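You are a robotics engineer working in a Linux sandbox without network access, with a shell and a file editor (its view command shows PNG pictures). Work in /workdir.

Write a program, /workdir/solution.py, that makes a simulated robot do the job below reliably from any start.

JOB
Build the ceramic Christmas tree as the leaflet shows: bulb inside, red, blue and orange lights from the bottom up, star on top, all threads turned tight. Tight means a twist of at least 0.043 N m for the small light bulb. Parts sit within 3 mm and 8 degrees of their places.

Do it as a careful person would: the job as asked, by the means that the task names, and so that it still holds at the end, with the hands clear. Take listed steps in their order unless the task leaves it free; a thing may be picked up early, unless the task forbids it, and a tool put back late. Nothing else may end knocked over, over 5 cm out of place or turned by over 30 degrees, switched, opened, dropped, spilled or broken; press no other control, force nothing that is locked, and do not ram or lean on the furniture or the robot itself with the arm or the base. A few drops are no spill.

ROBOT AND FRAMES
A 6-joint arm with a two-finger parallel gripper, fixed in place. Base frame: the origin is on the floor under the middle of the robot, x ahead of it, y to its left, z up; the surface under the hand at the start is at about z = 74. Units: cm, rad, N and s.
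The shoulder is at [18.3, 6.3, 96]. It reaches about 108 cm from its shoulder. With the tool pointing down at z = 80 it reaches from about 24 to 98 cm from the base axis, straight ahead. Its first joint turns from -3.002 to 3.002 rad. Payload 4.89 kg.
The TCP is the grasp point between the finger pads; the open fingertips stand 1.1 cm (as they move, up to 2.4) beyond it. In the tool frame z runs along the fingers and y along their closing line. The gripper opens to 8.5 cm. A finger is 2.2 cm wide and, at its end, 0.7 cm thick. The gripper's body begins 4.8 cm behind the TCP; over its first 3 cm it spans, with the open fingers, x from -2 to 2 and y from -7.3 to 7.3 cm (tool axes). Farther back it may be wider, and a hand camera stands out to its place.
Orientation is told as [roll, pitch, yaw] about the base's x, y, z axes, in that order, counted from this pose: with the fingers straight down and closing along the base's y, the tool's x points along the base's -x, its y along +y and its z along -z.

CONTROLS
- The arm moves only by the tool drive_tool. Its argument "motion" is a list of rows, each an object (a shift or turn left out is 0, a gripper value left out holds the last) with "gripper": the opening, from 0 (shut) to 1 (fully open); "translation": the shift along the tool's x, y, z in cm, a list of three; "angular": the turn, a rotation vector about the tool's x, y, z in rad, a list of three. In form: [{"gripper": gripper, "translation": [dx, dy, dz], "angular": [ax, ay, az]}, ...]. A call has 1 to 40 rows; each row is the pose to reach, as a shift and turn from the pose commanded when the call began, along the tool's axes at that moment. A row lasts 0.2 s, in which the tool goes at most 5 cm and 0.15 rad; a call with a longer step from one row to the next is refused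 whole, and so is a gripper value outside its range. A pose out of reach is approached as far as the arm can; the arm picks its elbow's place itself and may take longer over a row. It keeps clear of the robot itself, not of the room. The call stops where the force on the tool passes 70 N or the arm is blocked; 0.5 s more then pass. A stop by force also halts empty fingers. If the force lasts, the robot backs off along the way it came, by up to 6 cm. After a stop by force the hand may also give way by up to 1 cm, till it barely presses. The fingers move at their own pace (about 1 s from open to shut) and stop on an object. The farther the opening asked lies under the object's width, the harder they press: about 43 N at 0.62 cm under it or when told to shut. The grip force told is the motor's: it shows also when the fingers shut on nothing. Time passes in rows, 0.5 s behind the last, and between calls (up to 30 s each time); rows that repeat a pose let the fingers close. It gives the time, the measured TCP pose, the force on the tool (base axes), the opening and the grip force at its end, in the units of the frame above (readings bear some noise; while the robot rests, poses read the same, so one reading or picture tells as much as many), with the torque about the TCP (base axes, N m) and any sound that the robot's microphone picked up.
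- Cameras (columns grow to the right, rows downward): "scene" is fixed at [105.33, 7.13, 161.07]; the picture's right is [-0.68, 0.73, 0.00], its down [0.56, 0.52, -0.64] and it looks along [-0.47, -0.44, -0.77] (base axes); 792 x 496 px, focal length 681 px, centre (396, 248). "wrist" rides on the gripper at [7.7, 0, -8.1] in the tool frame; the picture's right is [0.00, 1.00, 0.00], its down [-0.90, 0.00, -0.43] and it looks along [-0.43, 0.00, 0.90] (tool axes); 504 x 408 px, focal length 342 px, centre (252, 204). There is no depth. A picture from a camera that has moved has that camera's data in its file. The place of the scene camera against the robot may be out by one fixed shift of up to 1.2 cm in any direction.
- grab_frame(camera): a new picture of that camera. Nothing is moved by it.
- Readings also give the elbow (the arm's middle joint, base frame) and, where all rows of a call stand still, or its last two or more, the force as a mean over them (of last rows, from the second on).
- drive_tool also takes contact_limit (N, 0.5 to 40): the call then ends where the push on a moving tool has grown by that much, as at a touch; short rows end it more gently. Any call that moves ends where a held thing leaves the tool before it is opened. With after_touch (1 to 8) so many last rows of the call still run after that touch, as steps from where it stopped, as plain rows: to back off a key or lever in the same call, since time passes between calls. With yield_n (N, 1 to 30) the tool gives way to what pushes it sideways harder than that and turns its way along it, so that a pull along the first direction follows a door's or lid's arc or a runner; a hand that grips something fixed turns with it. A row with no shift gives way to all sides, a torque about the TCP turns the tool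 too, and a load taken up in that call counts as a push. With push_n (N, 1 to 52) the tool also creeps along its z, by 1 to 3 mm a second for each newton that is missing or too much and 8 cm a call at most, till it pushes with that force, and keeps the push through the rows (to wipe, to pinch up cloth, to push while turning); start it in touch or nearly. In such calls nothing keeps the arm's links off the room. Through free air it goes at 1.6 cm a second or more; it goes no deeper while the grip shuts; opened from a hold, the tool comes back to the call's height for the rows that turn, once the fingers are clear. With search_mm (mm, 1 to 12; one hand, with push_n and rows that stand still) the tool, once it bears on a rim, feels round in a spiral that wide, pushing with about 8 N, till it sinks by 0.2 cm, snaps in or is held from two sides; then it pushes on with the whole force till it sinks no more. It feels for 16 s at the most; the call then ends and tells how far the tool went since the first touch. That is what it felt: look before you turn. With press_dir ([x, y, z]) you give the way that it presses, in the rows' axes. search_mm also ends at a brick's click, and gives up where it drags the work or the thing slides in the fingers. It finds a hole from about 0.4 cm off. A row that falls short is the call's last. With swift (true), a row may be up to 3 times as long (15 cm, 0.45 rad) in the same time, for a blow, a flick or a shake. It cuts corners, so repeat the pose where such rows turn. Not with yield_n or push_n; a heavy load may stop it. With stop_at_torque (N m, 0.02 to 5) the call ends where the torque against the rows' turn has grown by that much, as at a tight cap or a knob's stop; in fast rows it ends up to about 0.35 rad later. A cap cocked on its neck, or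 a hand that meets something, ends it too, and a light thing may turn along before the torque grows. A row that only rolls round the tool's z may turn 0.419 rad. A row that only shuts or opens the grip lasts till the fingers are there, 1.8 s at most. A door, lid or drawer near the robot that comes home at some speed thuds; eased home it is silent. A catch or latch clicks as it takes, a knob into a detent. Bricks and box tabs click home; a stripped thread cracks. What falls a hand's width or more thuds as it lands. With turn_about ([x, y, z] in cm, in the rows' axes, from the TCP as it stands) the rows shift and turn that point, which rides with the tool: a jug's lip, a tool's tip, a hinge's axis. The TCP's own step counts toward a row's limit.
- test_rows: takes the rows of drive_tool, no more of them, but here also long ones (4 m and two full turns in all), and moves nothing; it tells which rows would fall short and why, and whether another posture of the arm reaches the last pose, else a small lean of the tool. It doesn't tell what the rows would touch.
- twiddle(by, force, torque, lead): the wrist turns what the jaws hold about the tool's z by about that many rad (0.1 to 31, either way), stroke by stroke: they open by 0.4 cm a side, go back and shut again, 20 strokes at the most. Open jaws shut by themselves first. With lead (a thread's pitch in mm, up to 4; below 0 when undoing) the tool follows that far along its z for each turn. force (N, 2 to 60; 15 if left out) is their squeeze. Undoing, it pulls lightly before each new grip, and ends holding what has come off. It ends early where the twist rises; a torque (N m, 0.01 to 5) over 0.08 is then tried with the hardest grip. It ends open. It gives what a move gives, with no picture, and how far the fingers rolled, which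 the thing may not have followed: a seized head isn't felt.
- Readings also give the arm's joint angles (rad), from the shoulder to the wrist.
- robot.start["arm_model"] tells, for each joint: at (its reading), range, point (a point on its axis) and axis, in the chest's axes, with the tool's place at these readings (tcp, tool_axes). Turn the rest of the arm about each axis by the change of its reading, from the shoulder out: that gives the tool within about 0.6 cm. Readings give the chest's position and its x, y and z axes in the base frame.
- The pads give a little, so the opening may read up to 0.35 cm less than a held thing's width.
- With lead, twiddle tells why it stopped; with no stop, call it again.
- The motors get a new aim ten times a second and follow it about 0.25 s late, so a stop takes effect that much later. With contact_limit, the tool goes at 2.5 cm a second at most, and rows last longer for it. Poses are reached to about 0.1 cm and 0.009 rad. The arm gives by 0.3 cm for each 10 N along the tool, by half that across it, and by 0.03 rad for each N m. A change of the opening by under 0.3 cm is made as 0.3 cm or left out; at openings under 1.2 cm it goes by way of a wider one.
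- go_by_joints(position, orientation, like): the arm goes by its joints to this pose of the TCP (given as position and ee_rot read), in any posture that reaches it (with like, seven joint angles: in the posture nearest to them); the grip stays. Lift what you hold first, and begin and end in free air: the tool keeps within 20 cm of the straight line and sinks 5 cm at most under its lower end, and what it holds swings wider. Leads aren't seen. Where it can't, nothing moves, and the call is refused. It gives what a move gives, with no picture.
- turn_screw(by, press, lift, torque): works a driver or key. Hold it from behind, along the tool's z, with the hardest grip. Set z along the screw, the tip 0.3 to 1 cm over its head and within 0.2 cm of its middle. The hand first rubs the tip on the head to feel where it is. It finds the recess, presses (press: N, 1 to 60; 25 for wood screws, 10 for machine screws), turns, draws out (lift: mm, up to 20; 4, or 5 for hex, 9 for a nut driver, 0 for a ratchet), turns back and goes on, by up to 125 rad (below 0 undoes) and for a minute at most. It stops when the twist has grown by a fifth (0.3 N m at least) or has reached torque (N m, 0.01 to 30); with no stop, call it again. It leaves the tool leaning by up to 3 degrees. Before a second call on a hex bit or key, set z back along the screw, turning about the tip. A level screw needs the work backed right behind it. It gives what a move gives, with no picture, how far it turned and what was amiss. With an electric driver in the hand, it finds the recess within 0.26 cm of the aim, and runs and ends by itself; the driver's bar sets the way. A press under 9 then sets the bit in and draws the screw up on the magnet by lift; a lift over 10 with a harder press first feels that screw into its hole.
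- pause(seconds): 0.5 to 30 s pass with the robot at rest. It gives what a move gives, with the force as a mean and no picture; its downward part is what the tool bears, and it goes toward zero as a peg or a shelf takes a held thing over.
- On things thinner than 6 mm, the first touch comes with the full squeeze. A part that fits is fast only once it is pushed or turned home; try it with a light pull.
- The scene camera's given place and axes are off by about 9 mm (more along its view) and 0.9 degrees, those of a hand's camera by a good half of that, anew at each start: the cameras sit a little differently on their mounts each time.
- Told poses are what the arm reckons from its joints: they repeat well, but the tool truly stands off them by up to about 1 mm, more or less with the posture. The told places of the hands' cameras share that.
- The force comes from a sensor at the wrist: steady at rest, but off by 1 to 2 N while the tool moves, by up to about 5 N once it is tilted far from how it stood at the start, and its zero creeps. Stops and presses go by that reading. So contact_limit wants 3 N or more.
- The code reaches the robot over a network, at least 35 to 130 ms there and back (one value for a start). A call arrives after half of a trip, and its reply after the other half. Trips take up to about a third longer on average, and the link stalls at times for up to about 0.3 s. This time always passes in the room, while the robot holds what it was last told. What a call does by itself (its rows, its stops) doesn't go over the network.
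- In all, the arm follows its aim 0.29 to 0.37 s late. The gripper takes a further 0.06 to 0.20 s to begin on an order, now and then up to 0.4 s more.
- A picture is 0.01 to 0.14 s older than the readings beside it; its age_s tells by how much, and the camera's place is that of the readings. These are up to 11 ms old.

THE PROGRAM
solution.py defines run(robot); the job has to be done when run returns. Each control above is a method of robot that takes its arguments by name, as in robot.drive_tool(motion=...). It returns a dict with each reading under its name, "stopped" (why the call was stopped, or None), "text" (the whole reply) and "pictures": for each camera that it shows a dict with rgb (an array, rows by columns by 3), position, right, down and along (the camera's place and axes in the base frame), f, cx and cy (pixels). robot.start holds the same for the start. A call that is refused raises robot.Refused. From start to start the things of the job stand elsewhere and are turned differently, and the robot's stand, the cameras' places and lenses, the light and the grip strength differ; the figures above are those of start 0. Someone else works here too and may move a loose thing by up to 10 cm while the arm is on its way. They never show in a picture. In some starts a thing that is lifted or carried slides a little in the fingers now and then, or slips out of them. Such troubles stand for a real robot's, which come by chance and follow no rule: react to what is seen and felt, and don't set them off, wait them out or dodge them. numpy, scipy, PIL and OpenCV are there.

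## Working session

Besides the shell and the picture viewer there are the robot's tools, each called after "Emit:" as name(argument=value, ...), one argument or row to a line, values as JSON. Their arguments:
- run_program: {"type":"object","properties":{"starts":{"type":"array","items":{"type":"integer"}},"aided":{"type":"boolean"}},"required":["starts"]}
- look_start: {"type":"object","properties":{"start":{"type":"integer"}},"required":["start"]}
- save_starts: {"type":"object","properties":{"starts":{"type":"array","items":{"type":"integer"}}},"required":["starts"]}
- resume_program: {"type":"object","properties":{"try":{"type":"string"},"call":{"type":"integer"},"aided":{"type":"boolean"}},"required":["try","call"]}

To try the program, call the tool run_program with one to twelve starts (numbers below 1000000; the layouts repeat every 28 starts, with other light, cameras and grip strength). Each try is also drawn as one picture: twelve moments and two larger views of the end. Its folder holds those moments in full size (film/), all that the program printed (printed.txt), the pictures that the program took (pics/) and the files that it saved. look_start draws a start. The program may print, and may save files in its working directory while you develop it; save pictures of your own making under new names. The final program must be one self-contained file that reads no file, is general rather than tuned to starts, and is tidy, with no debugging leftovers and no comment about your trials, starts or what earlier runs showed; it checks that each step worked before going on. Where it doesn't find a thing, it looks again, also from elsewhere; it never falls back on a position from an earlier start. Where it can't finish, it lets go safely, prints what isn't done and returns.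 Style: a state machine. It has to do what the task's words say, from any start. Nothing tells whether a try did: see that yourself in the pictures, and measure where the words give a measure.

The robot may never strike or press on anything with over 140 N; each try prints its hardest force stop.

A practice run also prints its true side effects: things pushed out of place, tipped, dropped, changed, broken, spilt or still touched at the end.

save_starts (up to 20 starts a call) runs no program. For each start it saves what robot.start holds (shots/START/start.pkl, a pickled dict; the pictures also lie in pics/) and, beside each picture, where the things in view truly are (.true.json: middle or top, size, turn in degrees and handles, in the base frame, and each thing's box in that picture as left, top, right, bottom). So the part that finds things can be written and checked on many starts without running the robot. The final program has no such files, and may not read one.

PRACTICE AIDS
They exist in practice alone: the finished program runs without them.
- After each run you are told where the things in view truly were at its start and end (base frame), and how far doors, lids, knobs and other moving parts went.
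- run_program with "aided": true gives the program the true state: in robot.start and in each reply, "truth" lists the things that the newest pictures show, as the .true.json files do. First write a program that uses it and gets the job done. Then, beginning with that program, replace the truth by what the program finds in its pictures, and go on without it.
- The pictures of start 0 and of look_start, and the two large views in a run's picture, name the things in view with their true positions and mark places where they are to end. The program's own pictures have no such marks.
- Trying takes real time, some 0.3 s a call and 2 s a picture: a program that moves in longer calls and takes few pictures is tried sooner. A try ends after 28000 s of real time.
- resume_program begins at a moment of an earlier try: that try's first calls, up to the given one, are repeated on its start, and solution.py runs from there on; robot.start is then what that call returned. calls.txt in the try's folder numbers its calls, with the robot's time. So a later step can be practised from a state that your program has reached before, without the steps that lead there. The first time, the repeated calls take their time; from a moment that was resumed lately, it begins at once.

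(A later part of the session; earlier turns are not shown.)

```bash
cd /workdir; cat src/e_find.py
```

```text
# ---------------------------------------------------------------------------------------------
# Finding the large things
# ---------------------------------------------------------------------------------------------

def frame_points(length, width, z, count):
    """Points round a rectangle, clear of its corners."""
    pairs = list(itertools.product((-0.5, 0.5), np.linspace(-0.38, 0.38, count)))
    return np.array([[side * length, share * width, z] for side, share in pairs]
                    + [[share * length, side * width, z] for side, share in pairs])


# What is to be seen on and round each thing: (points, colour, weight), the weights adding to one.
SIGNS = {
    TREE: [(ring(7.0, 1.0, 8), "green", 0.35), (ring(4.0, 9.0, 8), "green", 0.25),
           (ring(1.5, 15.0, 4), "green", 0.15), (ring(0.5, 19.0, 4), "green", 0.25),
           (ring(3.5, 20.0, 8), "green", -0.25), (ring(11.5, 1.0, 8), "green", -0.3)],
    FOOT: [(ring(4.8, 3.0, 10), "white", 0.35), (ring(6.5, 1.0, 10), "white", 0.2),
           (ring(0.4, 5.0, 4), "dark", 0.2), (ring(9.0, 1.0, 12), "table", 0.25)],
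    BOARD: [(frame_points(16.3, 12.7, 2.0, 4), "wood", 0.45), (ring(3.5, 2.0, 6), "wood", 0.2),
            (frame_points(20.5, 17.0, 2.0, 4), "table", 0.35)],
    BLOCK: [(frame_points(4.6, 4.6, 2.0, 3), "wood", 0.6),
            (frame_points(8.0, 8.0, 2.0, 3), "table", 0.4)],
    LEAFLET: [(np.array([on_leaflet(*place) for place in LEAFLET_TREES]), "green", 0.7),
              (np.array([on_leaflet(*place) for place in LEAFLET_BLANKS]), "paper", 0.3),
              (np.array([on_leaflet(*place) for place in LEAFLET_BLANKS]), "table", -0.2),
              (line([-18.0, -2.5, 0.0], [18.0, -2.5, 0.0], 7.0), "table", 0.1),
              (np.array([[-24.0, 2.0, 0.0], [24.0, 2.0, 0.0]]), "table", 0.1)],
}


class Chart:
    """A plan of the table on which pictures vote for the colour at each place and height."""

    CELL = 0.5

    def __init__(self, pictures, table, corners, without=None):
        """A thing that is given as `without` has no vote, and hides what is behind it."""
        self.pictures, self.table, self.votes = pictures, table, {}
        self.covers = [np.zeros(picture.hidden.shape, np.uint8) for picture in pictures]
        for picture, cover in zip(pictures, self.covers):
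            if without is not None and picture.depth(without.surface).max() > 3.0:
                paint_hull(cover, picture.project(without.surface))
        low, high = corners.min(0) - 8.0, corners.max(0) + 8.0
        self.cells = np.stack(np.meshgrid(*map(np.arange, low, high, [self.CELL] * 2)), -1)

    def share(self, colour, height):
        """The share of the pictures in which each cell has the colour at this height."""
        key = colour, round(height * 2) / 2
        if key not in self.votes:
            points = np.dstack([self.cells, np.full(self.cells.shape[:2], self.table + key[1])])
            hits, shown = np.zeros((2, *self.cells.shape[:2]), np.float32)
            for picture, cover in zip(self.pictures, self.covers):
                pixels = picture.project(points)
                seen = picture.open_at(pixels) & (picture.depth(points) > 3.0)
                seen &= picture.lookup(cover, pixels) == 0
                shown += seen
                hits += seen & picture.lookup(picture.mask(colour), pixels)
            self.votes[key] = (hits + 0.1) / (shown + 0.4)
        return self.votes[key]

    def outline(self):
        """Corners of the table top, as far as it has been seen; None if it is not in view."""
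        top = cv2.morphologyEx((self.share("table", 0.0) > 0.45).astype(np.uint8), cv2.MORPH_OPEN,
                               np.ones((9, 9), np.uint8))
        labels = cv2.connectedComponents(top)[1]
        areas = np.bincount(labels[apart(self.cells, ARM_BASE) < REACH])[1:]
        if not areas.any():
            return None
        large = 1 + np.flatnonzero(areas > 0.25 * areas.max())
        cells = self.cells[np.isin(labels, large)].astype(np.float32)
        return cv2.approxPolyDP(cv2.convexHull(cells), 1.0, True)[:, 0].astype(float)

    def search(self, kind, yaws, avoid=()):
        """The pose at which the signs of a thing fit best, and their score (0 to 1)."""
        free = np.ones(self.cells.shape[:2], bool)
        for place, radius in avoid:
            free &= apart(self.cells, place) > radius
        best = -1.0, None
        for yaw in yaws:
            score = np.zeros(free.shape, np.float32)
            for points, colour, weight in SIGNS[kind]:
                for x, y, z in upright((0.0, 0.0, 0.0), yaw) @ points:
                    shift = np.float32([[1, 0, -x / self.CELL], [0, 1, -y / self.CELL]])
                    score += weight / len(points) * cv2.warpAffine(self.share(colour, z), shift,
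                                                                   free.shape[::-1])
            score = cv2.GaussianBlur(score, (0, 0), 1.0) * free
            cell = np.unravel_index(np.argmax(score), score.shape)
            if score[cell] > best[0]:
                best = score[cell], upright((*self.cells[cell], self.table), yaw)
        return best[::-1]


def dot_sightings(pictures, pattern, place, diameter):
    """The dark dots in each picture that are about as large as a hole near this place."""
    sightings = []
    for picture in pictures:
        pixels, sizes = picture.dots()
        sizes = sizes * picture.depth(place) / picture.focal
        fitting = (sizes > 0.5 * diameter) & (sizes < 1.9 * diameter)
        sightings.append((picture, pixels[fitting], np.arange(len(pattern))))
    return sightings


def calibrate(camera, board, pictures):
    """Fit the camera's mount and the board's pose together to the holes of the board."""
    def unpack(values):
        camera.mount = Pose(values[:3], rotation(values[3:6]))
        return upright(board.p + values[6:9], board.yaw + values[9])

    def errors(values):
        holes = unpack(values) @ BOARD_HOLES
        return np.concatenate([(picture.project(holes[indices]) - pixels).ravel()
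                               for picture, indices, pixels in pairs] + [0.3 * values[:6] / slack])

    slack = np.array([0.5, 0.5, 0.5, 0.01, 0.01, 0.01])
    sightings = dot_sightings(pictures, BOARD_HOLES, board.p, 2 * BOARD_HOLE_RADIUS)
    state = np.r_[camera.mount.p, rotation_vector(camera.mount.R), np.zeros(4)]
    for tolerance in (2.0, 0.8, 0.3):
        pairs = pair_up(unpack(state) @ BOARD_HOLES, sightings, tolerance)
        fit = least_squares(errors, state, loss="soft_l1", f_scale=0.5, x_scale="jac")
        state = fit.x
    misses = errors(state)[:-6]
    doubt = 0.2 * np.sqrt(np.diag(np.linalg.pinv(fit.jac.T @ fit.jac))[:3]).max()
    log('calibrated', len(misses), 'median %.2f doubt %.3f' % (np.median(np.abs(misses)), doubt), state[:3], board.p[2] + state[8])
    return unpack(state), len(misses) >= 90 and np.median(np.abs(misses)) < 0.4 and doubt < 0.04


ON_TABLE = np.array([1.0, 1.0, 0.02, 1e-3, 1e-3, 0.1])      # slack of a thing that stands flat


def measure_flat(thing, pictures, slack=ON_TABLE, reach=7.0):
    """Fit the outline of a thing that stands on the table; returns the pose and its fit."""
    corners = thing.pose @ np.vstack([piece for piece, _ in thing.kind.outline])
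    pictures = [picture for picture in pictures
                if picture.depth(corners).min() > 5.0 and picture.shows(corners).any()]
    return fit_shape(thing.kind.outline, thing.pose, pictures, slack, reach)


def measure_board(pose, pictures):
    """The board's pose from its holes, and how many sightings of them there were."""
    sightings = dot_sightings(pictures, BOARD_HOLES, pose.p, 2 * BOARD_HOLE_RADIUS)
    pose, pairs = fit_pattern(BOARD_HOLES, pose, sightings, ON_TABLE, (1.5, 0.5, 0.3))
    return pose, sum(len(indices) for _, indices, _ in pairs)


def tree_sightings(pictures, place):
    """The pattern of the tree's sockets and lights, and where the pictures show such things."""
    sockets = SOCKET_MOUTHS
    sightings = dot_sightings(pictures, sockets, place + 8.0 * UP, 2 * SOCKET_RADIUS)
    for colour, kind in LIGHTS.items():
        indices = [len(sockets) + k for k, socket in enumerate(SOCKETS) if socket[0] == colour]
        sightings += [(picture, picture.patches(colour)[0], indices) for picture in pictures]
    return np.vstack([sockets, sockets + (kind.spot - kind.stem) * UP]), sightings


def measure_tree(rough, heights, pictures, within=4.5):
    """The upright tree's pose near a place, and how many sockets were seen to agree with it."""
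    pattern, sightings = tree_sightings(pictures, rough)
    offsets = np.arange(-within, within + 0.1, 0.5)
    guesses = [upright((rough[0] + x, rough[1] + y, z), yaw) for x in offsets for y in offsets
               for z in heights for yaw in np.arange(0.0, np.pi / 2, 0.07)]
    guess = guesses[np.argmax(match_pattern(pattern, guesses, sightings, 0.7))]
    pose, pairs = fit_pattern(pattern, guess, sightings, np.array([1, 1, 0.3, 0.015, 0.015, 0.2]))
    return pose, sum(len(indices) for _, indices, _ in pairs)


def shows_colour(part, pictures):
    """Whether most of the pictures have the part's colour at its middle."""
    colour = "brass" if part.kind is STAR else part.kind.colour     # edge on, the star is pale
    return colour_share(colour, part.spot + ring(0.2, 0.0, 6), pictures) > 0.4


def socket_is_empty(foot, pictures):
    """Whether the pictures look into the dark mouth of the foot's socket."""
    return colour_share("dark", foot @ ring(0.55, SOCKET_HEIGHT + 0.3, 12), pictures) > 0.4


def find_hole(picture, hole):
    """Where the picture shows the mouth of a hole."""
    mouth = hole.mouth
    if hole.colour and colour_share(hole.colour, mouth + ring(0.9, -0.3, 12), [picture]) < 0.6:
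        raise Setback("the hole is not where it was")
    if hole.radius is None:
        return mouth
    pixels = dot_sightings([picture], [mouth], mouth, 2 * hole.radius)[0][1]
    places = [place for place in picture.on_plane(pixels, mouth[2]) if apart(place, mouth) < 0.7]
    return min(places, key=lambda place: apart(place, mouth), default=mouth)


def grip_frame(point, hand):
    """Axes at the grip of a held part: level along the pads, across them, and up."""
    along = unit(np.cross(hand.R[:, 1], UP))
    return Pose(point, np.c_[along, np.cross(UP, along), UP])


def measure_held_tree(taken, frame, picture):
    """The pose of the tree that was `taken` so, from its neck and the sockets in view."""
    def share(colour, radius):
        points = sockets[:, :, None] + ring(radius, 0.0, 8)
        return picture.lookup(picture.mask(colour), picture.project(points)).mean(2)

    guesses = [taken @ upright(-slide * UP, yaw) for slide in np.arange(-0.2, 2.4, 0.1)
               for yaw in np.arange(-0.75, 0.76, 0.025)]
    sockets = np.array([guess @ SOCKET_MOUTHS for guess in guesses])
    scores = share("dark", 0.25) * share("white", 0.6)
    best = np.argmax(scores.sum(1))
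    outline = [(mouth + ring(SOCKET_RADIUS, 0.0, 16), "dark")
               for mouth in SOCKET_MOUTHS[scores[best] > 0.3]]
    if not outline:
        return taken
    return fit_shape(outline + TREE.outline[:1], taken, [picture],
                     (0.08, 0.04, 1.0, 1e-4, 0.01, 0.5), 6.0, frame, guesses[best])[0]


def measure_held(kind, taken, last, frame, picture):
    """The pose of a part that was `taken` so, and may have slid down or turned since.

    A swivel between the pads hardly shows, so it is believed only if it fits much better.
    """
    spin = 0.25 if kind is STAR else 1e-4
    (slid, plain), (swivelled, better) = (
        fit_shape(kind.outline, taken, [picture], (1e-4, 0.05, 0.3, 0.08, swivel, spin), 10.0,
                  frame, last) for swivel in (1e-4, 0.15))
    log('share %.2f %.2f' % (plain, better))
    return swivelled if better > plain + 0.18 else slid
```

```bash
cd /workdir; cat src/f_world.py
```

```text
# ---------------------------------------------------------------------------------------------
# What stands where
# ---------------------------------------------------------------------------------------------

TABLE_HEIGHT = 74.0     # a first guess; it is measured on the board
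TALLEST = 30.0          # nothing on the table is taller
TOP = len(SOCKETS)      # the star's place, numbered after the sockets
PLACES = range(TOP + 1)


def seat(tree, place):
    """The kind of part that belongs at a numbered place on the tree, and its pose there."""
    if place == TOP:
        return Thing(STAR, tree @ Pose((TREE_HEIGHT - STAR.stem) * UP))
    colour, socket = SOCKETS[place]
    return Thing(LIGHTS[colour], tree @ Pose(socket - LIGHTS[colour].stem * UP))


class World:
    """What is known of the table and the things on it."""

    def __init__(self):
        self.table = TABLE_HEIGHT
        self.corners = None     # of the table top
        self.stand = (ARM_BASE + ring(25.0, 0.0))[:, :2]    # round the room that the robot takes
        self.fence = None
        self.leaflet = self.board = self.foot = self.tree = None
        self.blocks = []
        self.loose = []         # lights, bulb and star that are not built in
        self.bulb = None        # the bulb, once it is in its socket
        self.bulb_tight = False
        self.fitted = set()     # the places on the tree that have their part

    @property
    def tree_on_foot(self):
        return self.tree is not None and self.tree.pose.p[2] > self.table + SEAT_HEIGHT / 2

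    @property
    def rectangle(self):
        """The corners of the least rectangle round the table top, as far as it is traced."""
        return cv2.boxPoints(cv2.minAreaRect(np.float32(self.corners))).astype(float)

    def things(self, without=()):
        """All that is on the table but these; the parts on the tree go with it."""
        things = [self.leaflet, self.board, self.foot, self.tree, self.bulb]
        things = [thing for thing in things + self.blocks + self.loose
                  if thing is not None and thing not in without]
        if self.tree in things:
            things += [seat(self.tree.pose, place) for place in self.fitted]
        return things

    def remove(self, thing):
        self.loose = [other for other in self.loose if other is not thing]
        self.foot, self.tree, self.bulb = (None if other is thing else other
                                           for other in (self.foot, self.tree, self.bulb))

    def put(self, thing):
        if thing.kind is FOOT:
            self.foot = thing
        elif thing.kind is TREE:
            self.tree = thing
        else:
            self.loose.append(thing)

    def move_tree(self, pose):
        """Take a new measure of the tree, turned by the quarter that keeps its places' numbers."""
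        if self.tree is None:
            self.tree = Thing(TREE, pose)
        quarters = np.round(wrap(self.tree.pose.yaw - pose.yaw) / (np.pi / 2))
        self.tree.pose = pose @ upright((0.0, 0.0, 0.0), quarters * np.pi / 2)

    def obstacles(self, without=(), extra=()):
        things = self.things(without) + list(extra)
        return Obstacles(np.vstack([thing.surface for thing in things]), self.table, self.fence)

    def around(self, thing):
        """The obstacles for taking a thing: all but itself and what is inside it."""
        inside = thing.kind is FOOT or (thing.kind is TREE and self.tree_on_foot)
        return self.obstacles([thing, self.foot, self.bulb] if inside else [thing])

    def headroom(self):
        """Obstacles for as long as the places of the things are not known."""
        return Obstacles(ARM_BASE[None], self.table + TALLEST - 2.5, self.fence)

    def on_table(self, points, margin=0.0):
        return depth_within(self.corners, points) > margin

    def spots(self, margin):
        """Points all over the table top, this far from its edges at least."""
        spots = np.stack(np.meshgrid(*map(np.arange, self.corners.min(0), self.corners.max(0),
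                                          (1.5, 1.5)), [self.table]), -1).reshape(-1, 3)
        return spots[self.on_table(spots, margin)]

    def free_spots(self, radius, without=()):
        """Points of the table top that have this much free room round them."""
        spots = self.spots(radius + 1.0)
        taken = np.vstack([thing.surface for thing in self.things(without)])
        return spots[cKDTree(taken[:, :2]).query(spots[:, :2])[0] > radius]

    def trace_table(self, pictures):
        everywhere = ARM_BASE[:2] + 1.25 * REACH * np.array([[-0.5, -1.0], [1.0, 1.0]])
        corners = Chart(pictures, self.table, everywhere).outline()
        if corners is None or len(corners) < 3:
            raise Setback("the table is not in view")
        self.corners = corners
        self.draw_fence(4.0)

    def draw_fence(self, margin):
        """Walls may stand anywhere but over the table and between its front and the robot."""
        sides = np.vstack([ConvexHull(shape).equations for shape in (self.corners, self.rectangle)])
        facing = sides[sides @ [*ARM_BASE[:2], 1.0] > 0]
        edges = [self.corners[self.corners @ side[:2] + side[2] > -10.0] for side in facing]
        front = max(edges, key=lambda edge: norm(np.ptp(edge, axis=0)), default=self.stand)
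        self.fence = Fence(self.corners, np.vstack([front, self.stand]), margin)

    def settled(self, kind, pose):
        """A measured pose, put right by the fact that the part stands or lies on something."""
        spot = pose @ (kind.spot * UP)
        if pose.tilt < 0.3 and pose.p[2] < self.table + 0.45:
            return upright((spot[0], spot[1], self.table), pose.yaw)
        if pose.tilt < 0.2 and self.in_hole(Thing(kind, pose)):
            return upright((spot[0], spot[1], self.table + WOOD_HEIGHT - kind.stem), pose.yaw)
        for height in self.table + kind.grip.width / 2 + np.array([0.0, WOOD_HEIGHT]):
            if pose.tilt > 1.2 and -1.0 < spot[2] - height < kind.grip.width / 2:
                axis = pose.axis * [1.0, 1.0, kind in LIGHTS.values()]
                return pose.turned(swing(pose.axis, axis), spot).shifted((height - spot[2]) * UP)
        return pose

    def in_hole(self, thing):
        """Whether the stem of a small part is in a hole of the board or of a block."""
        mouths = [*(self.board.pose @ BOARD_HOLES),
                  *(block.pose @ (WOOD_HEIGHT * UP) for block in self.blocks)]
        return norm(np.array(mouths) - thing.pose @ (thing.kind.stem * UP)).min() < 0.45

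    def perched(self):
        """Lights that lean on something, and may fall at a touch."""
        return [thing for thing in self.loose if thing.kind in LIGHTS.values()
                and 0.1 < thing.pose.tilt < 0.9 and not self.in_hole(thing)]

    def may_be_loose(self, kind, place):
        """Whether a small part that is not built in can be at this place."""
        if not self.on_table(place) or norm(self.leaflet.pose @ LEAFLET_FACE - place).min() < 0.9:
            return False
        if kind is BULB:
            return not self.bulb_tight and place[2] < self.table + 7.0
        if self.tree is not None and apart(place, self.tree.pose.p) < TREE_RADIUS + 2.0:
            *lights, star = (norm(seat(self.tree.pose, index).spot - place) for index in PLACES)
            return min(lights) > 0.7 and star > 1.5
        return place[2] < self.table + 8.0

    def find_loose(self, pictures):
        """The small parts that two or more of the pictures show anywhere but in their places."""
        found = []
        for kind in SMALL_KINDS:
            for place, views in triangulate(kind, pictures, self.table, self.table + TALLEST):
                if (not self.may_be_loose(kind, place)
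                        or any(norm(place - other.spot) < 1.1 for other in found)):
                    continue
                pose, share = measure_small(kind, place, views, self.table)
                if (share > (0.65 if kind in LIGHTS.values() and len(views) < 4 else 0.5)
                        and self.may_be_loose(kind, Thing(kind, pose).spot)):
                    found.append(Thing(kind, self.settled(kind, pose)))
        return found

    def missing(self):
        """The kinds of small parts of which fewer are known than the tree needs."""
        needed = collections.Counter([BULB] + [seat(Pose(), place).kind for place in PLACES])
        return list(needed - collections.Counter(thing.kind for thing in self.things()))


def in_frame(pose, points):
    """Which points the hand camera shows well from this tool pose, with the fingers open."""
    local = (pose @ WRIST_CAMERA).inverse() @ points
    across, down = np.abs(local[:, 0]) / local[:, 2], local[:, 1] / local[:, 2]
    return ((local[:, 2] > 0) & (norm(local) < 66.0) & (across < 0.68) & (down > -0.54)
            & ((down < 0.12) | ((across < 0.28) & (down < 0.5))))


def look_at(target, distance, heading, lean):
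    """The tool pose from which the hand camera has the target just above the fingers."""
    camera = Pose(R=hand_axes(heading, lean)) @ WRIST_CAMERA
    return Pose(target - camera @ (distance * unit([0.0, -0.1, 1.0])), hand_axes(heading, lean))


class Scout:
    """Takes the pictures from which the world is known."""

    def __init__(self, arm, world):
        self.arm, self.world = arm, world
        self.chance = np.random.default_rng(1)      # so that each new look is from elsewhere
        self.calibrated = False
        self.overviews = []     # the pictures from which the table is traced

    def leave_start(self):
        """Trace the table from afar, and draw the arm in from wherever a wall may be."""
        arm, world = self.arm, self.world
        self.overviews = [arm.scene_picture()]
        arm.scene_camera.balance(self.overviews, self.overviews[0].colours_round_lights())
        world.trace_table(self.overviews)
        arm.move(self.place_above(arm.aim), 2.5)
        parts = np.vstack([arm.pose.p, Posture([arm.pose]).links[0]])
        world.stand = np.vstack([world.stand, *(parts[:, None] + ring(8.0, 0.0, 8))[..., :2]])
        world.draw_fence(4.0)

    def place_above(self, axes):
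        """A pose over everything on the table, drawn in as far as reach and walls ask for."""
        here, inward = self.arm.pose.p, -level(Posture([self.arm.pose]).pan[0])
        top = np.r_[here[:2], max(here[2], self.world.table + TALLEST + 5.0)]
        goals = [Pose(top + step * inward, axes)
                 for step in np.arange(0.0, max(apart(here, ARM_BASE) - 32.0, 1.0), 2.0)]
        gaps = self.world.headroom().gaps(goals, FULL_OPENING)
        return goals[np.argmax(np.minimum(gaps, 1.5) + np.minimum(Posture(goals).spare, 1.0))]

    def rise(self):
        """Go up to above everything on the table."""
        arm, world = self.arm, self.world
        if arm.pose.p[2] > world.table + TALLEST + 4.5:
            return
        goal = self.place_above(hand_axes(bearing(arm.pose.p - ARM_BASE)))
        if world.board is None or find_path(arm.pose, goal, world.obstacles(), arm.opening) is None:
            arm.move(self.place_above(arm.aim), 0.5, touch=10.0)
        else:
            arm.travel(goal, world.obstacles())

    def sweep(self):
        """Pictures from above that show each part of the table from several sides."""
        arm, world = self.arm, self.world
        scene, pictures, poses = arm.scene_picture(), [], []
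        for _ in range(14):
            pose = self.next_overview(poses)
            if pose is None:
                break
            if not arm.try_travel(pose, world.headroom(), FULL_OPENING):
                world.draw_fence(2.0)
                continue
            poses.append(pose)
            pictures.append(arm.picture())
            if not self.calibrated:
                samples = [picture.colours_at(world.spots(4.0)) for picture in pictures]
                arm.camera.balance(pictures, np.vstack(samples))
            if len(self.overviews) < 40:
                self.overviews.append(pictures[-1])
                world.trace_table(self.overviews)
        world.draw_fence(1.0)
        return scene, pictures

    def next_overview(self, poses):
        """The tool pose that adds most to what these show of the table; None if none adds much."""
        world, whole, uniform = self.world, self.world.rectangle, self.chance.uniform
        spots = np.c_[uniform(whole.min(0), whole.max(0), (900, 2)), np.full(900, world.table)]
        spots = spots[(depth_within(whole, spots) > 0.0) & (apart(spots, ARM_BASE) < REACH)]
        spots[::4, 2] += TREE_HEIGHT
        counts = sum((in_frame(pose, spots) for pose in poses), np.zeros(len(spots), int))
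        worth = np.interp(counts, [0, 1, 2, 3], [1.0, 1.0, 0.5, 0.0]) / len(spots)
        worth[~world.on_table(spots, -3.0)] *= 5.0      # corners that have not been traced

        places = ARM_BASE + uniform(-90.0, 90.0, (6000, 3))
        places[:, 2] = world.table + TALLEST + uniform(4.0, 11.0, len(places))
        places = places[(world.fence.depth(places) > 4.0) & (apart(places, ARM_BASE) > 35.0)]
        options = [Pose(place, hand_axes(uniform(-np.pi, np.pi), uniform(-0.4, 0.45)))
                   for place in places]
        eyes = [(pose @ WRIST_CAMERA).p for pose in poses]
        options = [pose for pose, gap in zip(options, world.headroom().gaps(options, FULL_OPENING))
                   if gap > 2.9 and all(apart((pose @ WRIST_CAMERA).p, eye) > 14.0 for eye in eyes)]
        gains, here = [worth @ in_frame(pose, spots) for pose in options], station(self.arm.pose)
        if not options or max(gains) < 0.035:
            return None
        return max(zip(options, gains), key=lambda option: option[1] * (
            1.0 - 0.003 * effort(station(option[0]), here)))[0]

    def circle(self, target, distance, count, radius=1.5, variety=0.6, obstacles=None):
        """Pictures of a thing of this radius from sides that are `variety` rad apart."""
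        arm, obstacles = self.arm, obstacles or self.world.obstacles()
        ranges = self.chance.uniform(1.0, 1.9, 700)
        options = [look_at(target, distance * factor, self.chance.uniform(-np.pi, np.pi),
                           self.chance.uniform(-0.45, 0.6)) for factor in ranges]
        eyes = np.array([(pose @ WRIST_CAMERA).p for pose in options])
        usable = obstacles.gaps(options, FULL_OPENING, raised=2.5) > 2.0
        usable[usable] = obstacles.in_sight(eyes[usable], target, radius)
        options = [pose for pose, good in zip(options, usable) if good]
        if len(options) < count:
            raise Setback("no place to look from")
        stations, sights = np.array([station(pose) for pose in options]), eyes[usable] - target
        drawback = 0.4 * ranges[usable]
        drawback += np.maximum(angle_between(sights, UP) - 0.75, 0.0)
        novelty, pictures = np.full(len(options), variety), []
        for _ in range(3):      # a place to which no way leads is replaced by another
            chosen = []
            for _ in range(count - len(pictures)):
                last = stations[chosen[-1]] if chosen else station(arm.pose)
                chosen.append(np.argmax(novelty - drawback - 0.003 * effort(stations, last)))
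                turn = np.abs(stations[:, 3] - stations[chosen[-1], 3]) if count > 4 else 0.0
                novelty = np.minimum(novelty, angle_between(sights, sights[chosen[-1]]) + turn / 4)
                drawback[chosen[-1]] = np.inf
            while chosen:
                chosen.sort(key=lambda index: -effort(stations[index], station(arm.pose)))
                if arm.try_travel(options[chosen.pop()], obstacles, FULL_OPENING):
                    pictures.append(arm.picture())
        if len(pictures) < max(count - 1, 2):
            raise Setback("no free way to a place to look from")
        return pictures

    def survey(self):
        """Find everything anew."""
        world = self.world
        if world.corners is None:
            self.leave_start()
        self.rise()
        scene, pictures = self.sweep()
        rough = self.find(TREE, Chart([scene] + pictures, world.table, world.corners), [0.0])
        pictures += self.circle(rough.pose.p + 10.0 * UP, 32.0, 2, obstacles=world.headroom())
        self.find_large(Chart(pictures, world.table, world.corners))
        if not self.calibrated:
            pictures += self.calibrate()
        for thing in [world.leaflet] + world.blocks:
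            thing.pose = measure_flat(thing, pictures, 1.5 * ON_TABLE, 9.0)[0]
        world.board.pose = measure_board(world.board.pose, pictures)[0]
        world.loose = world.find_loose(pictures)
        if world.tree_on_foot or world.fitted:
            self.inspect_tree()
        if not world.tree_on_foot:
            self.inspect_foot()
        self.search(pictures)

    def search(self, pictures):
        """Look from other places, and under the branches, for as long as a part is missing."""
        world = self.world
        for _ in range(2):
            if not world.missing():
                return
            log('missing', [kind.name for kind in world.missing()])
            pictures += self.sweep()[1]
            for spot in world.foot.pose @ ring(FOOT_RADIUS + 1.2, 1.0, 6):
                with contextlib.suppress(Setback):
                    pictures += self.circle(spot, 22.0, 2)
            world.loose = [thing for thing in world.find_loose(pictures)
                           if thing.kind is not BULB or world.bulb is None]

    @staticmethod
    def find(kind, chart, yaws, avoid=()):
        pose, score = chart.search(kind, yaws, avoid)
        if score < (0.3 if kind is TREE else 0.5):
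            raise Setback(f"the {kind.name} is not to be seen")
        return Thing(kind, pose)

    def find_large(self, chart):
        world = self.world
        rough = self.find(TREE, chart, [0.0]).pose.p
        views = [picture for picture in chart.pictures if picture.shows(rough + 8.0 * UP)]
        heights = [world.table] + [world.table + SEAT_HEIGHT] * world.bulb_tight
        pose, count = measure_tree(rough, heights, views)
        if count < 7:
            raise Setback("the tree is not to be seen standing")
        world.move_tree(pose)
        treeless = Chart(chart.pictures, world.table, world.corners, world.tree)
        world.leaflet = self.find(LEAFLET, treeless, np.arange(0.0, 2 * np.pi, 0.04))
        if not world.tree_on_foot:
            world.foot = self.find(FOOT, chart, [0.0])
        elif apart(world.foot.pose.p, pose.p) > 3.5:
            world.foot.pose = upright((*pose.p[:2], world.table))
        board = self.find(BOARD, chart, np.arange(0.0, np.pi, 0.06))
        world.board, world.blocks = board, []
        avoid = [(board.pose @ [x, 0.0, 0.0], 9.0) for x in (-2.0, 2.0)]
        for _ in range(2):
            pose, score = chart.search(BLOCK, np.arange(0.0, np.pi / 2, 0.13), avoid)
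            world.blocks += [Thing(BLOCK, pose)] * int(score > 0.5)
            avoid.append((pose.p, 5.5))

    def calibrate(self):
        """Learn how the hand camera sits, and the height of the table, from the board."""
        world, camera = self.world, self.arm.camera
        unknown = [Thing(STAR, block.pose.shifted(0.8 * UP)) for block in world.blocks]
        pictures = self.circle(world.board.pose @ (WOOD_HEIGHT * UP), 22.0, 7, variety=1.5,
                               obstacles=world.obstacles(extra=unknown))
        pose, self.calibrated = calibrate(camera, world.board.pose, pictures)
        if not self.calibrated:
            camera.mount = Pose()
            raise Setback("the holes of the board do not fit the pictures")
        for thing in [world.leaflet, world.foot] + world.blocks:
            thing.pose.p[2] = pose.p[2]
        world.board.pose, world.table = pose, pose.p[2]
        return pictures

    def inspect(self, thing):
        """Measure a loose part, and its neighbours, from near by; False if it has moved."""
        world, before = self.world, thing.spot
        others = [other for other in world.loose + [world.bulb] if other not in (None, thing)]
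        fresh = [seen for seen in world.find_loose(self.circle(before, 17.0, 2, 3.2, 0.55))
                 if not any(other.kind is seen.kind and norm(other.spot - seen.spot) < 1.2
                            for other in others)]
        same = min((seen for seen in fresh if seen.kind is thing.kind), default=None,
                   key=lambda seen: norm(seen.spot - before))
        if same is None:
            raise Setback(f"the {thing.kind.name} is not where it was")
        thing.pose = same.pose
        world.loose += [seen for seen in fresh if seen is not same and seen.kind is not BULB]
        return norm(thing.spot - before) < 1.0

    def inspect_foot(self):
        """Measure the foot, and see whether the bulb is in its socket."""
        world = self.world
        pictures = self.circle(world.foot.pose @ (SOCKET_HEIGHT * UP), 20.0, 3, radius=5.5)
        for reach in (14.0, 36.0):
            rough = Thing(FOOT, measure_flat(world.foot, pictures, reach=reach)[0])
            pose, share = measure_flat(rough, pictures, reach=5.0)
            if share > 0.5:
                break
        else:
            raise Setback("the foot is not where it was")
        world.foot.pose = pose
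        if socket_is_empty(world.foot.pose, pictures):
            world.bulb, world.bulb_tight = None, False
        else:
            depth = THREAD_LENGTH if world.bulb_tight else BULB.stem
            world.bulb = Thing(BULB, world.foot.pose @ Pose((SOCKET_HEIGHT - depth) * UP))
            world.loose = [thing for thing in world.loose if thing.kind is not BULB]

    def inspect_star(self):
        """Measure the star on the top of the tree."""
        place = seat(self.world.tree.pose, TOP)
        pose, share = measure_small(STAR, place.spot, self.circle(place.spot, 17.0, 2, 4.0, 0.7),
                                    place.pose.p[2])
        if share < 0.5:
            raise Setback("the star is not on the tree")
        return Thing(STAR, pose)

    def inspect_tree(self):
        """Measure the tree, and see which of its places have their part."""
        world = self.world
        known, in_work = world.tree.pose, world.tree_on_foot or world.fitted
        pictures = self.circle(known @ (12.0 * UP), 27.0, 4 if in_work else 2,
                               radius=19.0, variety=0.9)
        pose, count = measure_tree(known.p, [known.p[2]], pictures, 1.5)
        if count < 3 * len(pictures):
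            raise Setback("the tree is not where it was")
        world.move_tree(pose)
        if in_work:
            self.count_parts(pictures)

    def count_parts(self, pictures):
        """Judge each place of the tree by the pictures in which nothing hides it."""
        world = self.world
        parts = [seat(world.tree.pose, place) for place in PLACES]
        for place, part in enumerate(parts):
            others = [world.tree] + [parts[other] for other in world.fitted - {place}]
            screen = Obstacles(np.vstack([thing.surface for thing in others]), world.table, None)
            views = [picture for picture in pictures if picture.shows(part.spot, 20)
                     and screen.in_sight(picture.pose.p, part.spot, 0.7)[0]]
            stray = any(norm(thing.spot - part.spot) < 1.6 for thing in world.loose)
            if stray or (views and not shows_colour(part, views)):
                world.fitted.discard(place)
            elif views:
                world.fitted.add(place)
```

```bash
cd /workdir; cat src/g_plan.py
```

```text
# ---------------------------------------------------------------------------------------------
# Choosing how to hold a part and where to put the hand
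# ---------------------------------------------------------------------------------------------

SPINS = np.arange(32) * np.pi / 16
FRONT_LEANS = (0.12, 0.25, 0.4, 0.6)
LEANS = {"light": (0.4, 0.6, 0.8, 1.0), "star": (0.0, 0.2, 0.4, 0.6, 0.8),
         "tree": (0.0, 0.2, 0.4, 0.6, 0.8, 0.95, 1.1, 1.2), "foot": (0.0, 0.15, 0.3, 0.45, 0.6),
         "bulb": (0.0, 0.3, 0.6), "lying": (0.7, 0.85, 1.0, 1.15)}
SLANTS = (-1.05, -0.87, -0.57, -0.27, 0.0, 0.3, 0.7, 1.0)   # of the hand, to shift a lying part
OVER_BULB = 8.0     # how far above its seat the tree is clear of the bulb


class Hold:
    """A way to hold a part. `lean` is the angle between its axis and the hand's.

    The part sits so far out on the pads that they reach no lower than it has room for. A light
    may instead be held at the pads' `front` edge, which keeps the fingers off the branches. A
    part that lies in a tight spot may be held in one `corner` of the pads (-1 or 1), or at their
    very ends, so that the hand can be `tipped` to a side. A lying part is raked if the pads meet
    it slantwise or at its points, so that it turns as they close.
    """

    def __init__(self, kind, lean, lying_grip=None, front=False, corner=0, tipped=False):
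        self.kind, self.lean, self.tipped = kind, lean, tipped
        self.grip, self.lying = lying_grip or kind.grip, lying_grip is not None
        self.rakes = self.lying and (lying_grip is not kind.lying_grip or kind is STAR)
        self.opening = self.grip.width + (2.0 if kind is TREE else 0.6 if corner or tipped else 1.0)
        self.release = max(self.opening, 6.0 if kind is STAR and self.lying else 0.0)
        slant, room, deepest = lean, kind.room, 1.0
        if self.lying:
            slant = lean - np.copysign(np.pi / 2, lean)
            room = (kind.grip.width / 2 - 0.16) * (0.5 if tipped else 1.0)
            deepest = kind.grip.width / 2 - 0.26
        inset = min(deepest, room / (1.1 * abs(np.sin(slant)) + np.cos(slant)))
        across = 1.1 * (1 - inset) * np.sign(slant)
        if front:
            across, inset = 0.5 * lean - 0.5, 0.55
        if corner:
            across, inset = 0.8 * corner, min(inset, 0.55)
        closed = kind.grip.width if self.rakes else self.grip.width
        self.contact = np.array([across, 0.0, fingertip(closed) - inset])
        self.pose = Pose(self.contact) @ (self.grip.frame @ Pose(R=hand_axes(0.0, lean))).inverse()

    def depth(self, held, hole):
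        """How deep the part can go into a hole before the pads are near its rim."""
        tip = fingertip(self.grip.width)
        edge = held.inverse() @ line([-1.1, 0.0, tip], [1.1, 0.0, tip], 0.1)
        return np.min(edge[norm(edge[:, :2]) < hole.rim, 2] - 0.2, initial=self.kind.stem)

    def spins(self, pose):
        """The part's pose, turned about its axis in each way in which the hand can have it."""
        angles = (0.0, np.pi) if self.kind is STAR else SPINS
        if self.lying:
            flat = bearing(-np.sign(self.lean) * UP @ pose.R) - self.kind.lying_grip.frame.yaw
            angles = flat + np.array([-0.16, -0.11, 0.11, 0.16] if self.tipped else [0.0])
        return [pose @ upright((0.0, 0.0, 0.0), angle) for angle in angles]


class Hole:
    """Where a part goes in."""

    def __init__(self, mouth, radius=None, colour=None, rim=3.0, yaws=SPINS, rise=3.4):
        self.mouth = mouth
        self.radius = radius    # if it shows as a dark dot
        self.colour = colour    # of what is round it, if it is known by that
        self.rim = rim          # how far out the pads have to stay above the mouth
        self.yaws = yaws        # how the part may be turned in it
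        self.rise = rise        # from how far above its place the part goes straight down


class Way:
    """A hand pose with a free, straight way between it and `hand` shifted by `exit`."""

    def __init__(self, place, hand, exit, worth):
        self.place, self.hand, self.exit, self.worth = place, hand, exit, worth

    @property
    def hover(self):
        return self.hand.shifted(self.exit)


def best_way(places, hold, held, obstacles, rise, slanted=False):
    """The roomiest way for the hand with the part, `held` so, at one of these poses; or None."""
    ways = [Way(place, place @ held.inverse(), rise * UP, 0.0) for place in places]
    if slanted:
        slants = [(1.0, 0.8, -0.05)] + [(0.6, 1.5, -0.3)] * hold.lying
        ways += [Way(way.place, way.hand, rise * (up * UP - out * way.hand.axis * [1, 1, 0]), worth)
                 for way in ways for up, out, worth in slants]
    gaps, load = np.full(len(ways), 0.9), Thing(hold.kind, held)
    for share in (0.0, 1.0, 0.15, 0.3, 0.5, 0.75):
        poses = [way.hand.shifted(share * way.exit) for way in ways]
        found = obstacles.gaps(poses, hold.opening, load if share * rise > 2.2 else None)
        if hold.rakes and slanted and share == 0.0:
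            found = np.min([found] + [obstacles.gaps(poses, opening) for opening
                                      in np.arange(hold.kind.grip.width, hold.opening, 1.0)], 0)
        gaps = np.minimum(gaps, found + (0.3 if share == 0.0 else 0.0))
        keep = (found > 0.14) & (Posture(poses).spare > 0.4)
        ways, gaps = [way for way, good in zip(ways, keep) if good], gaps[keep]
        if not ways:
            return None
    posture = Posture([way.hover for way in ways])
    for way, worth in zip(ways, gaps + 0.05 * np.minimum(posture.spare, 5.0)
                          - 0.04 * np.abs(posture.roll)):
        way.worth += worth
    return max(ways, key=lambda way: way.worth)


def way_to_pick(thing, hold, obstacles):
    """The best way to take a part. The tree has to come straight up off its foot."""
    places = hold.spins(thing.pose)
    if thing.kind is TREE and thing.pose.p[2] > obstacles.floor + SEAT_HEIGHT / 2:
        return best_way(places, hold, hold.pose, obstacles, OVER_BULB)
    return best_way(places, hold, hold.pose, obstacles, 5.5, slanted=True)


def way_to_hole(hole, hold, held, obstacles):
    """The best way to put the part upright into a hole."""
    places = [upright(hole.mouth - hold.depth(held, hole) * UP, yaw) for yaw in hole.yaws]
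    return best_way(places, hold, held, obstacles, hole.rise)


def holds_for(thing):
    """The holds with which a part can be taken as it is and then stood upright."""
    kind, name = thing.kind, thing.kind.name.split()[-1]
    if thing.lies:
        leans = [np.pi / 2] if kind is STAR else LEANS["lying"]
        return [Hold(kind, lean, kind.lying_grip) for lean in leans]
    holds = [Hold(kind, lean, front=True) for lean in FRONT_LEANS if name == "light"]
    return holds + [Hold(kind, lean) for lean in LEANS[name]]


def shifting_holds(kind, grip):
    """The holds with which a lying part can be taken and laid down elsewhere."""
    holds = [Hold(kind, side * (np.pi / 2 + slant), grip) for side in (-1, 1) for slant in SLANTS]
    for lean in (np.pi / 2, -np.pi / 2):
        holds += [Hold(kind, lean, grip, corner=corner) for corner in (-1, 1)]
        holds += [Hold(kind, lean * share, grip, tipped=True) for share in (0.8, 1.0, 1.2)
                  if kind is not STAR and grip is kind.lying_grip]
    return holds


def raking_holds(kind):
    """Holds that close slantwise on a lying part, so that the fingers can run along a wall."""
    holds = []
    for angle in np.arange(12) * np.pi / 12:
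        frame = Pose(kind.spot * UP, kind.lying_grip.frame.R @ rotation([angle, 0.0, 0.0]))
        across = (frame.inverse() @ kind.surface)[:, 1]
        middle = Pose([0.0, (across.min() + across.max()) / 2, 0.0])
        holds += shifting_holds(kind, Grip(frame @ middle, np.ptp(across)))
    return holds


def lean_worth(hold):
    """A moderate lean lets the camera see the end of a light and keeps the pads well on it."""
    if hold.rakes:
        return -0.3 * abs(abs(hold.lean) - np.pi / 2) - 0.1 * hold.grip.width
    if hold.lying:
        return -0.45 * abs(abs(hold.lean) - 0.8)
    return -0.45 * abs(hold.lean - 0.3 * (hold.kind in LIGHTS.values()))


def best_hold(holds, *way_finders):
    """The hold for which all these functions find the best ways, with its worth; or None."""
    best = None
    for hold in holds:
        worths = []
        for find in way_finders:
            way = find(hold)
            if way is None:
                break
            worths.append(way.worth)
        else:
            worth = min(worths) + 0.2 * np.mean(worths) + lean_worth(hold)
            if best is None or worth > best[1]:
                best = hold, worth
    return best


def easy_to_take(thing, obstacles):
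    """Whether the hand has ample room to take a part so that it can be stood upright."""
    holds = [max(holds_for(thing), key=lean_worth)] if thing.lies else holds_for(thing)
    ways = (way_to_pick(thing, hold, obstacles) for hold in holds)
    return any(way and way.worth > 0.5 and abs(Posture([way.hand]).roll[0]) < 2.0 for way in ways)


def collar_of(foot, yaws=SPINS):
    """The collar on the foot, which the tree goes over."""
    return Hole(foot @ ((SEAT_HEIGHT + TREE.stem) * UP), yaws=yaws, rise=OVER_BULB)


def hole_of(tree, place):
    """The hole at a numbered place of the tree. The star stands in line with two red lights."""
    if place == TOP:
        return Hole(tree @ (TREE_HEIGHT * UP), yaws=tree.yaw + np.arange(4) * np.pi / 2)
    mouth = tree @ SOCKETS[place][1]
    return Hole(mouth, SOCKET_RADIUS, rim=0.5,
                yaws=bearing(tree.p - mouth) + np.linspace(-0.3, 0.3, 7))


class Planner:
    """Judges places and orders before the arm is sent there."""

    CLEARING = 11.6     # loose parts this near the tree's axis are in its way

    def __init__(self, world):
        self.world = world

    def fixed(self, *extra):
        """Obstacles as they will be once the parts have been taken from where they are."""
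        world = self.world
        lights = [thing for thing in world.loose if thing.kind is not STAR]
        return world.obstacles(lights + [world.foot, world.tree, world.bulb], extra)

    def tree_worth(self, pose):
        """How well the hand gets at the worst place of a tree that stands so; None if not."""
        tree, worst = Thing(TREE, pose), np.inf
        places = sorted(PLACES, key=lambda place: -apart(seat(pose, place).spot, ARM_BASE))
        obstacles = self.fixed(tree)
        for place in places:
            found = best_hold(holds_for(seat(pose, place))[:4], lambda hold: way_to_hole(
                hole_of(pose, place), hold, hold.pose, obstacles))
            if found is None:
                return None
            worst = min(worst, found[1])
        return worst

    def tree_yaws(self, site):
        """Yaws (within a quarter turn) at which a tree on this site can be finished, best first."""
        yaws = np.arange(6) * np.pi / 12
        worths = [self.tree_worth(upright(site + SEAT_HEIGHT * UP, yaw)) for yaw in yaws]
        return sorted(((worth, yaw) for worth, yaw in zip(worths, yaws) if worth is not None),
                      reverse=True)

    def can_screw(self, site):
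        """Whether the upright hand can turn freely over a bulb in a foot on this site."""
        world = self.world
        outward = bearing(site - ARM_BASE)
        hands = [Pose(site + height * UP, hand_axes(outward + turn))
                 for height in (8.5, 14.0) for turn in np.linspace(-2.4, 2.4, 13)]
        obstacles = world.obstacles([world.foot, world.bulb])
        return obstacles.gaps(hands, 4.0).min() > 0.6 and Posture(hands).spare.min() > 1.0

    def in_the_way(self, site):
        """The lights (and a fallen star) that are too near a site, or lie on the foot."""
        world = self.world
        return [thing for thing in world.loose
                if (thing.kind in LIGHTS.values() or thing.kind is STAR and thing.lies)
                and (apart(thing.spot, site) < self.CLEARING
                     or apart(thing.spot, world.foot.pose.p) < FOOT_RADIUS)]

    def choose_site(self):
        """Where the tree is to be built: where the foot stands, unless that is out of reach."""
        world = self.world
        here = world.foot.pose.p
        lights = [thing for thing in world.loose if thing.kind in LIGHTS.values()]
        spots = world.free_spots(FOOT_RADIUS + 2.0, lights + [world.foot, world.bulb])
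        tall = np.vstack([thing.surface for thing in world.things() if thing.kind in (STAR, TREE)])
        spots = spots[cKDTree(tall[:, :2]).query(spots[:, :2])[0] > TREE_RADIUS + 3.0]
        spots = spots[(apart(spots, ARM_BASE) < 84.0) & (apart(spots, here) > 2.5)]
        costs = apart(spots, here) + [3.0 * len(self.in_the_way(spot)) for spot in spots]
        tried = []
        for site in [here, *spots[np.argsort(costs)]]:
            if len(tried) > 40 or any(apart(site, other) < 2.5 for other in tried):
                continue
            tried.append(site)
            if self.can_screw(site):
                yaws = self.tree_yaws(site)
                if len(yaws) >= 2 and yaws[0][0] > 0.6:
                    return site.copy()
        raise Setback("there is no place at which the hand gets at all sides of the tree")

    def way_to_rest(self, thing, hold, held, site):
        """A way to put a part down, the same way up, on a free spot where it is easy to take."""
        world, kind = self.world, thing.kind
        spots = world.free_spots(11.0 if kind.weight else 4.5)
        if site is not None and kind is not FOOT:
            spots = spots[apart(spots, site) > (21.0 if kind is TREE else 15.0)]
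        costs = (np.abs(apart(spots, ARM_BASE) - 60.0) + 0.3 * apart(spots, thing.spot)
                 + 2.0 * np.maximum(24.0 - world.fence.depth(spots), 0.0)
                 + 2.0 * np.maximum(9.0 - depth_within(world.corners, spots), 0.0))
        obstacles = world.obstacles([thing])
        for spot in spots[np.argsort(costs)][:90:3]:
            shift = spot - np.r_[thing.spot[:2], thing.surface[:, 2].min()]
            places = [thing.pose.turned(rotation(turn * UP), thing.spot).shifted(shift)
                      for turn in SPINS[::2]]
            if best_way(places, hold, held, obstacles, 5.0) is None:
                continue
            places = [place for place in places if easy_to_take(Thing(kind, place), obstacles)]
            way = best_way(places, hold, held, obstacles, 5.0) if places else None
            if way is not None:
                return way
        return None

    def free_board_holes(self):
        world = self.world
        return [Hole(mouth, BOARD_HOLE_RADIUS) for mouth in world.board.pose @ BOARD_HOLES
                if all(apart(mouth, thing.spot) > 2.5 for thing in world.loose)]

    def next_light(self, colour):
        """(light, hold, place) for the next light of a colour; hold and place may be None."""
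        world = self.world
        lights = [thing for thing in world.loose if thing.kind is LIGHTS[colour]]
        places = [place for place, socket in enumerate(SOCKETS)
                  if socket[0] == colour and place not in world.fitted]
        if len(lights) < len(places):
            raise Setback(f"a {colour} light is not to be seen")
        holds, everything = holds_for(seat(world.tree.pose, places[0])), world.obstacles()
        to_socket = {place: {hold: way_to_hole(hole_of(world.tree.pose, place), hold, hold.pose,
                                               everything) for hold in holds} for place in places}
        table = {}
        for light in lights:
            around = world.obstacles([light])
            to_light = {hold: None if light.lies else way_to_pick(light, hold, around)
                        for hold in holds}
            for place in places:
                table[light, place] = best_hold(holds, to_light.get, to_socket[place].get)
        order = max(itertools.permutations(lights, len(places)), key=lambda order: sum(
            -5.0 if table[pair] is None else table[pair][1] for pair in zip(order, places)))
        pairs = [pair for pair in zip(order, places) if table[pair] is not None]
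        if not pairs:
            return order[0], None, None
        light, place = max(pairs, key=lambda pair: table[pair][1])
        return light, table[light, place][0], place
```

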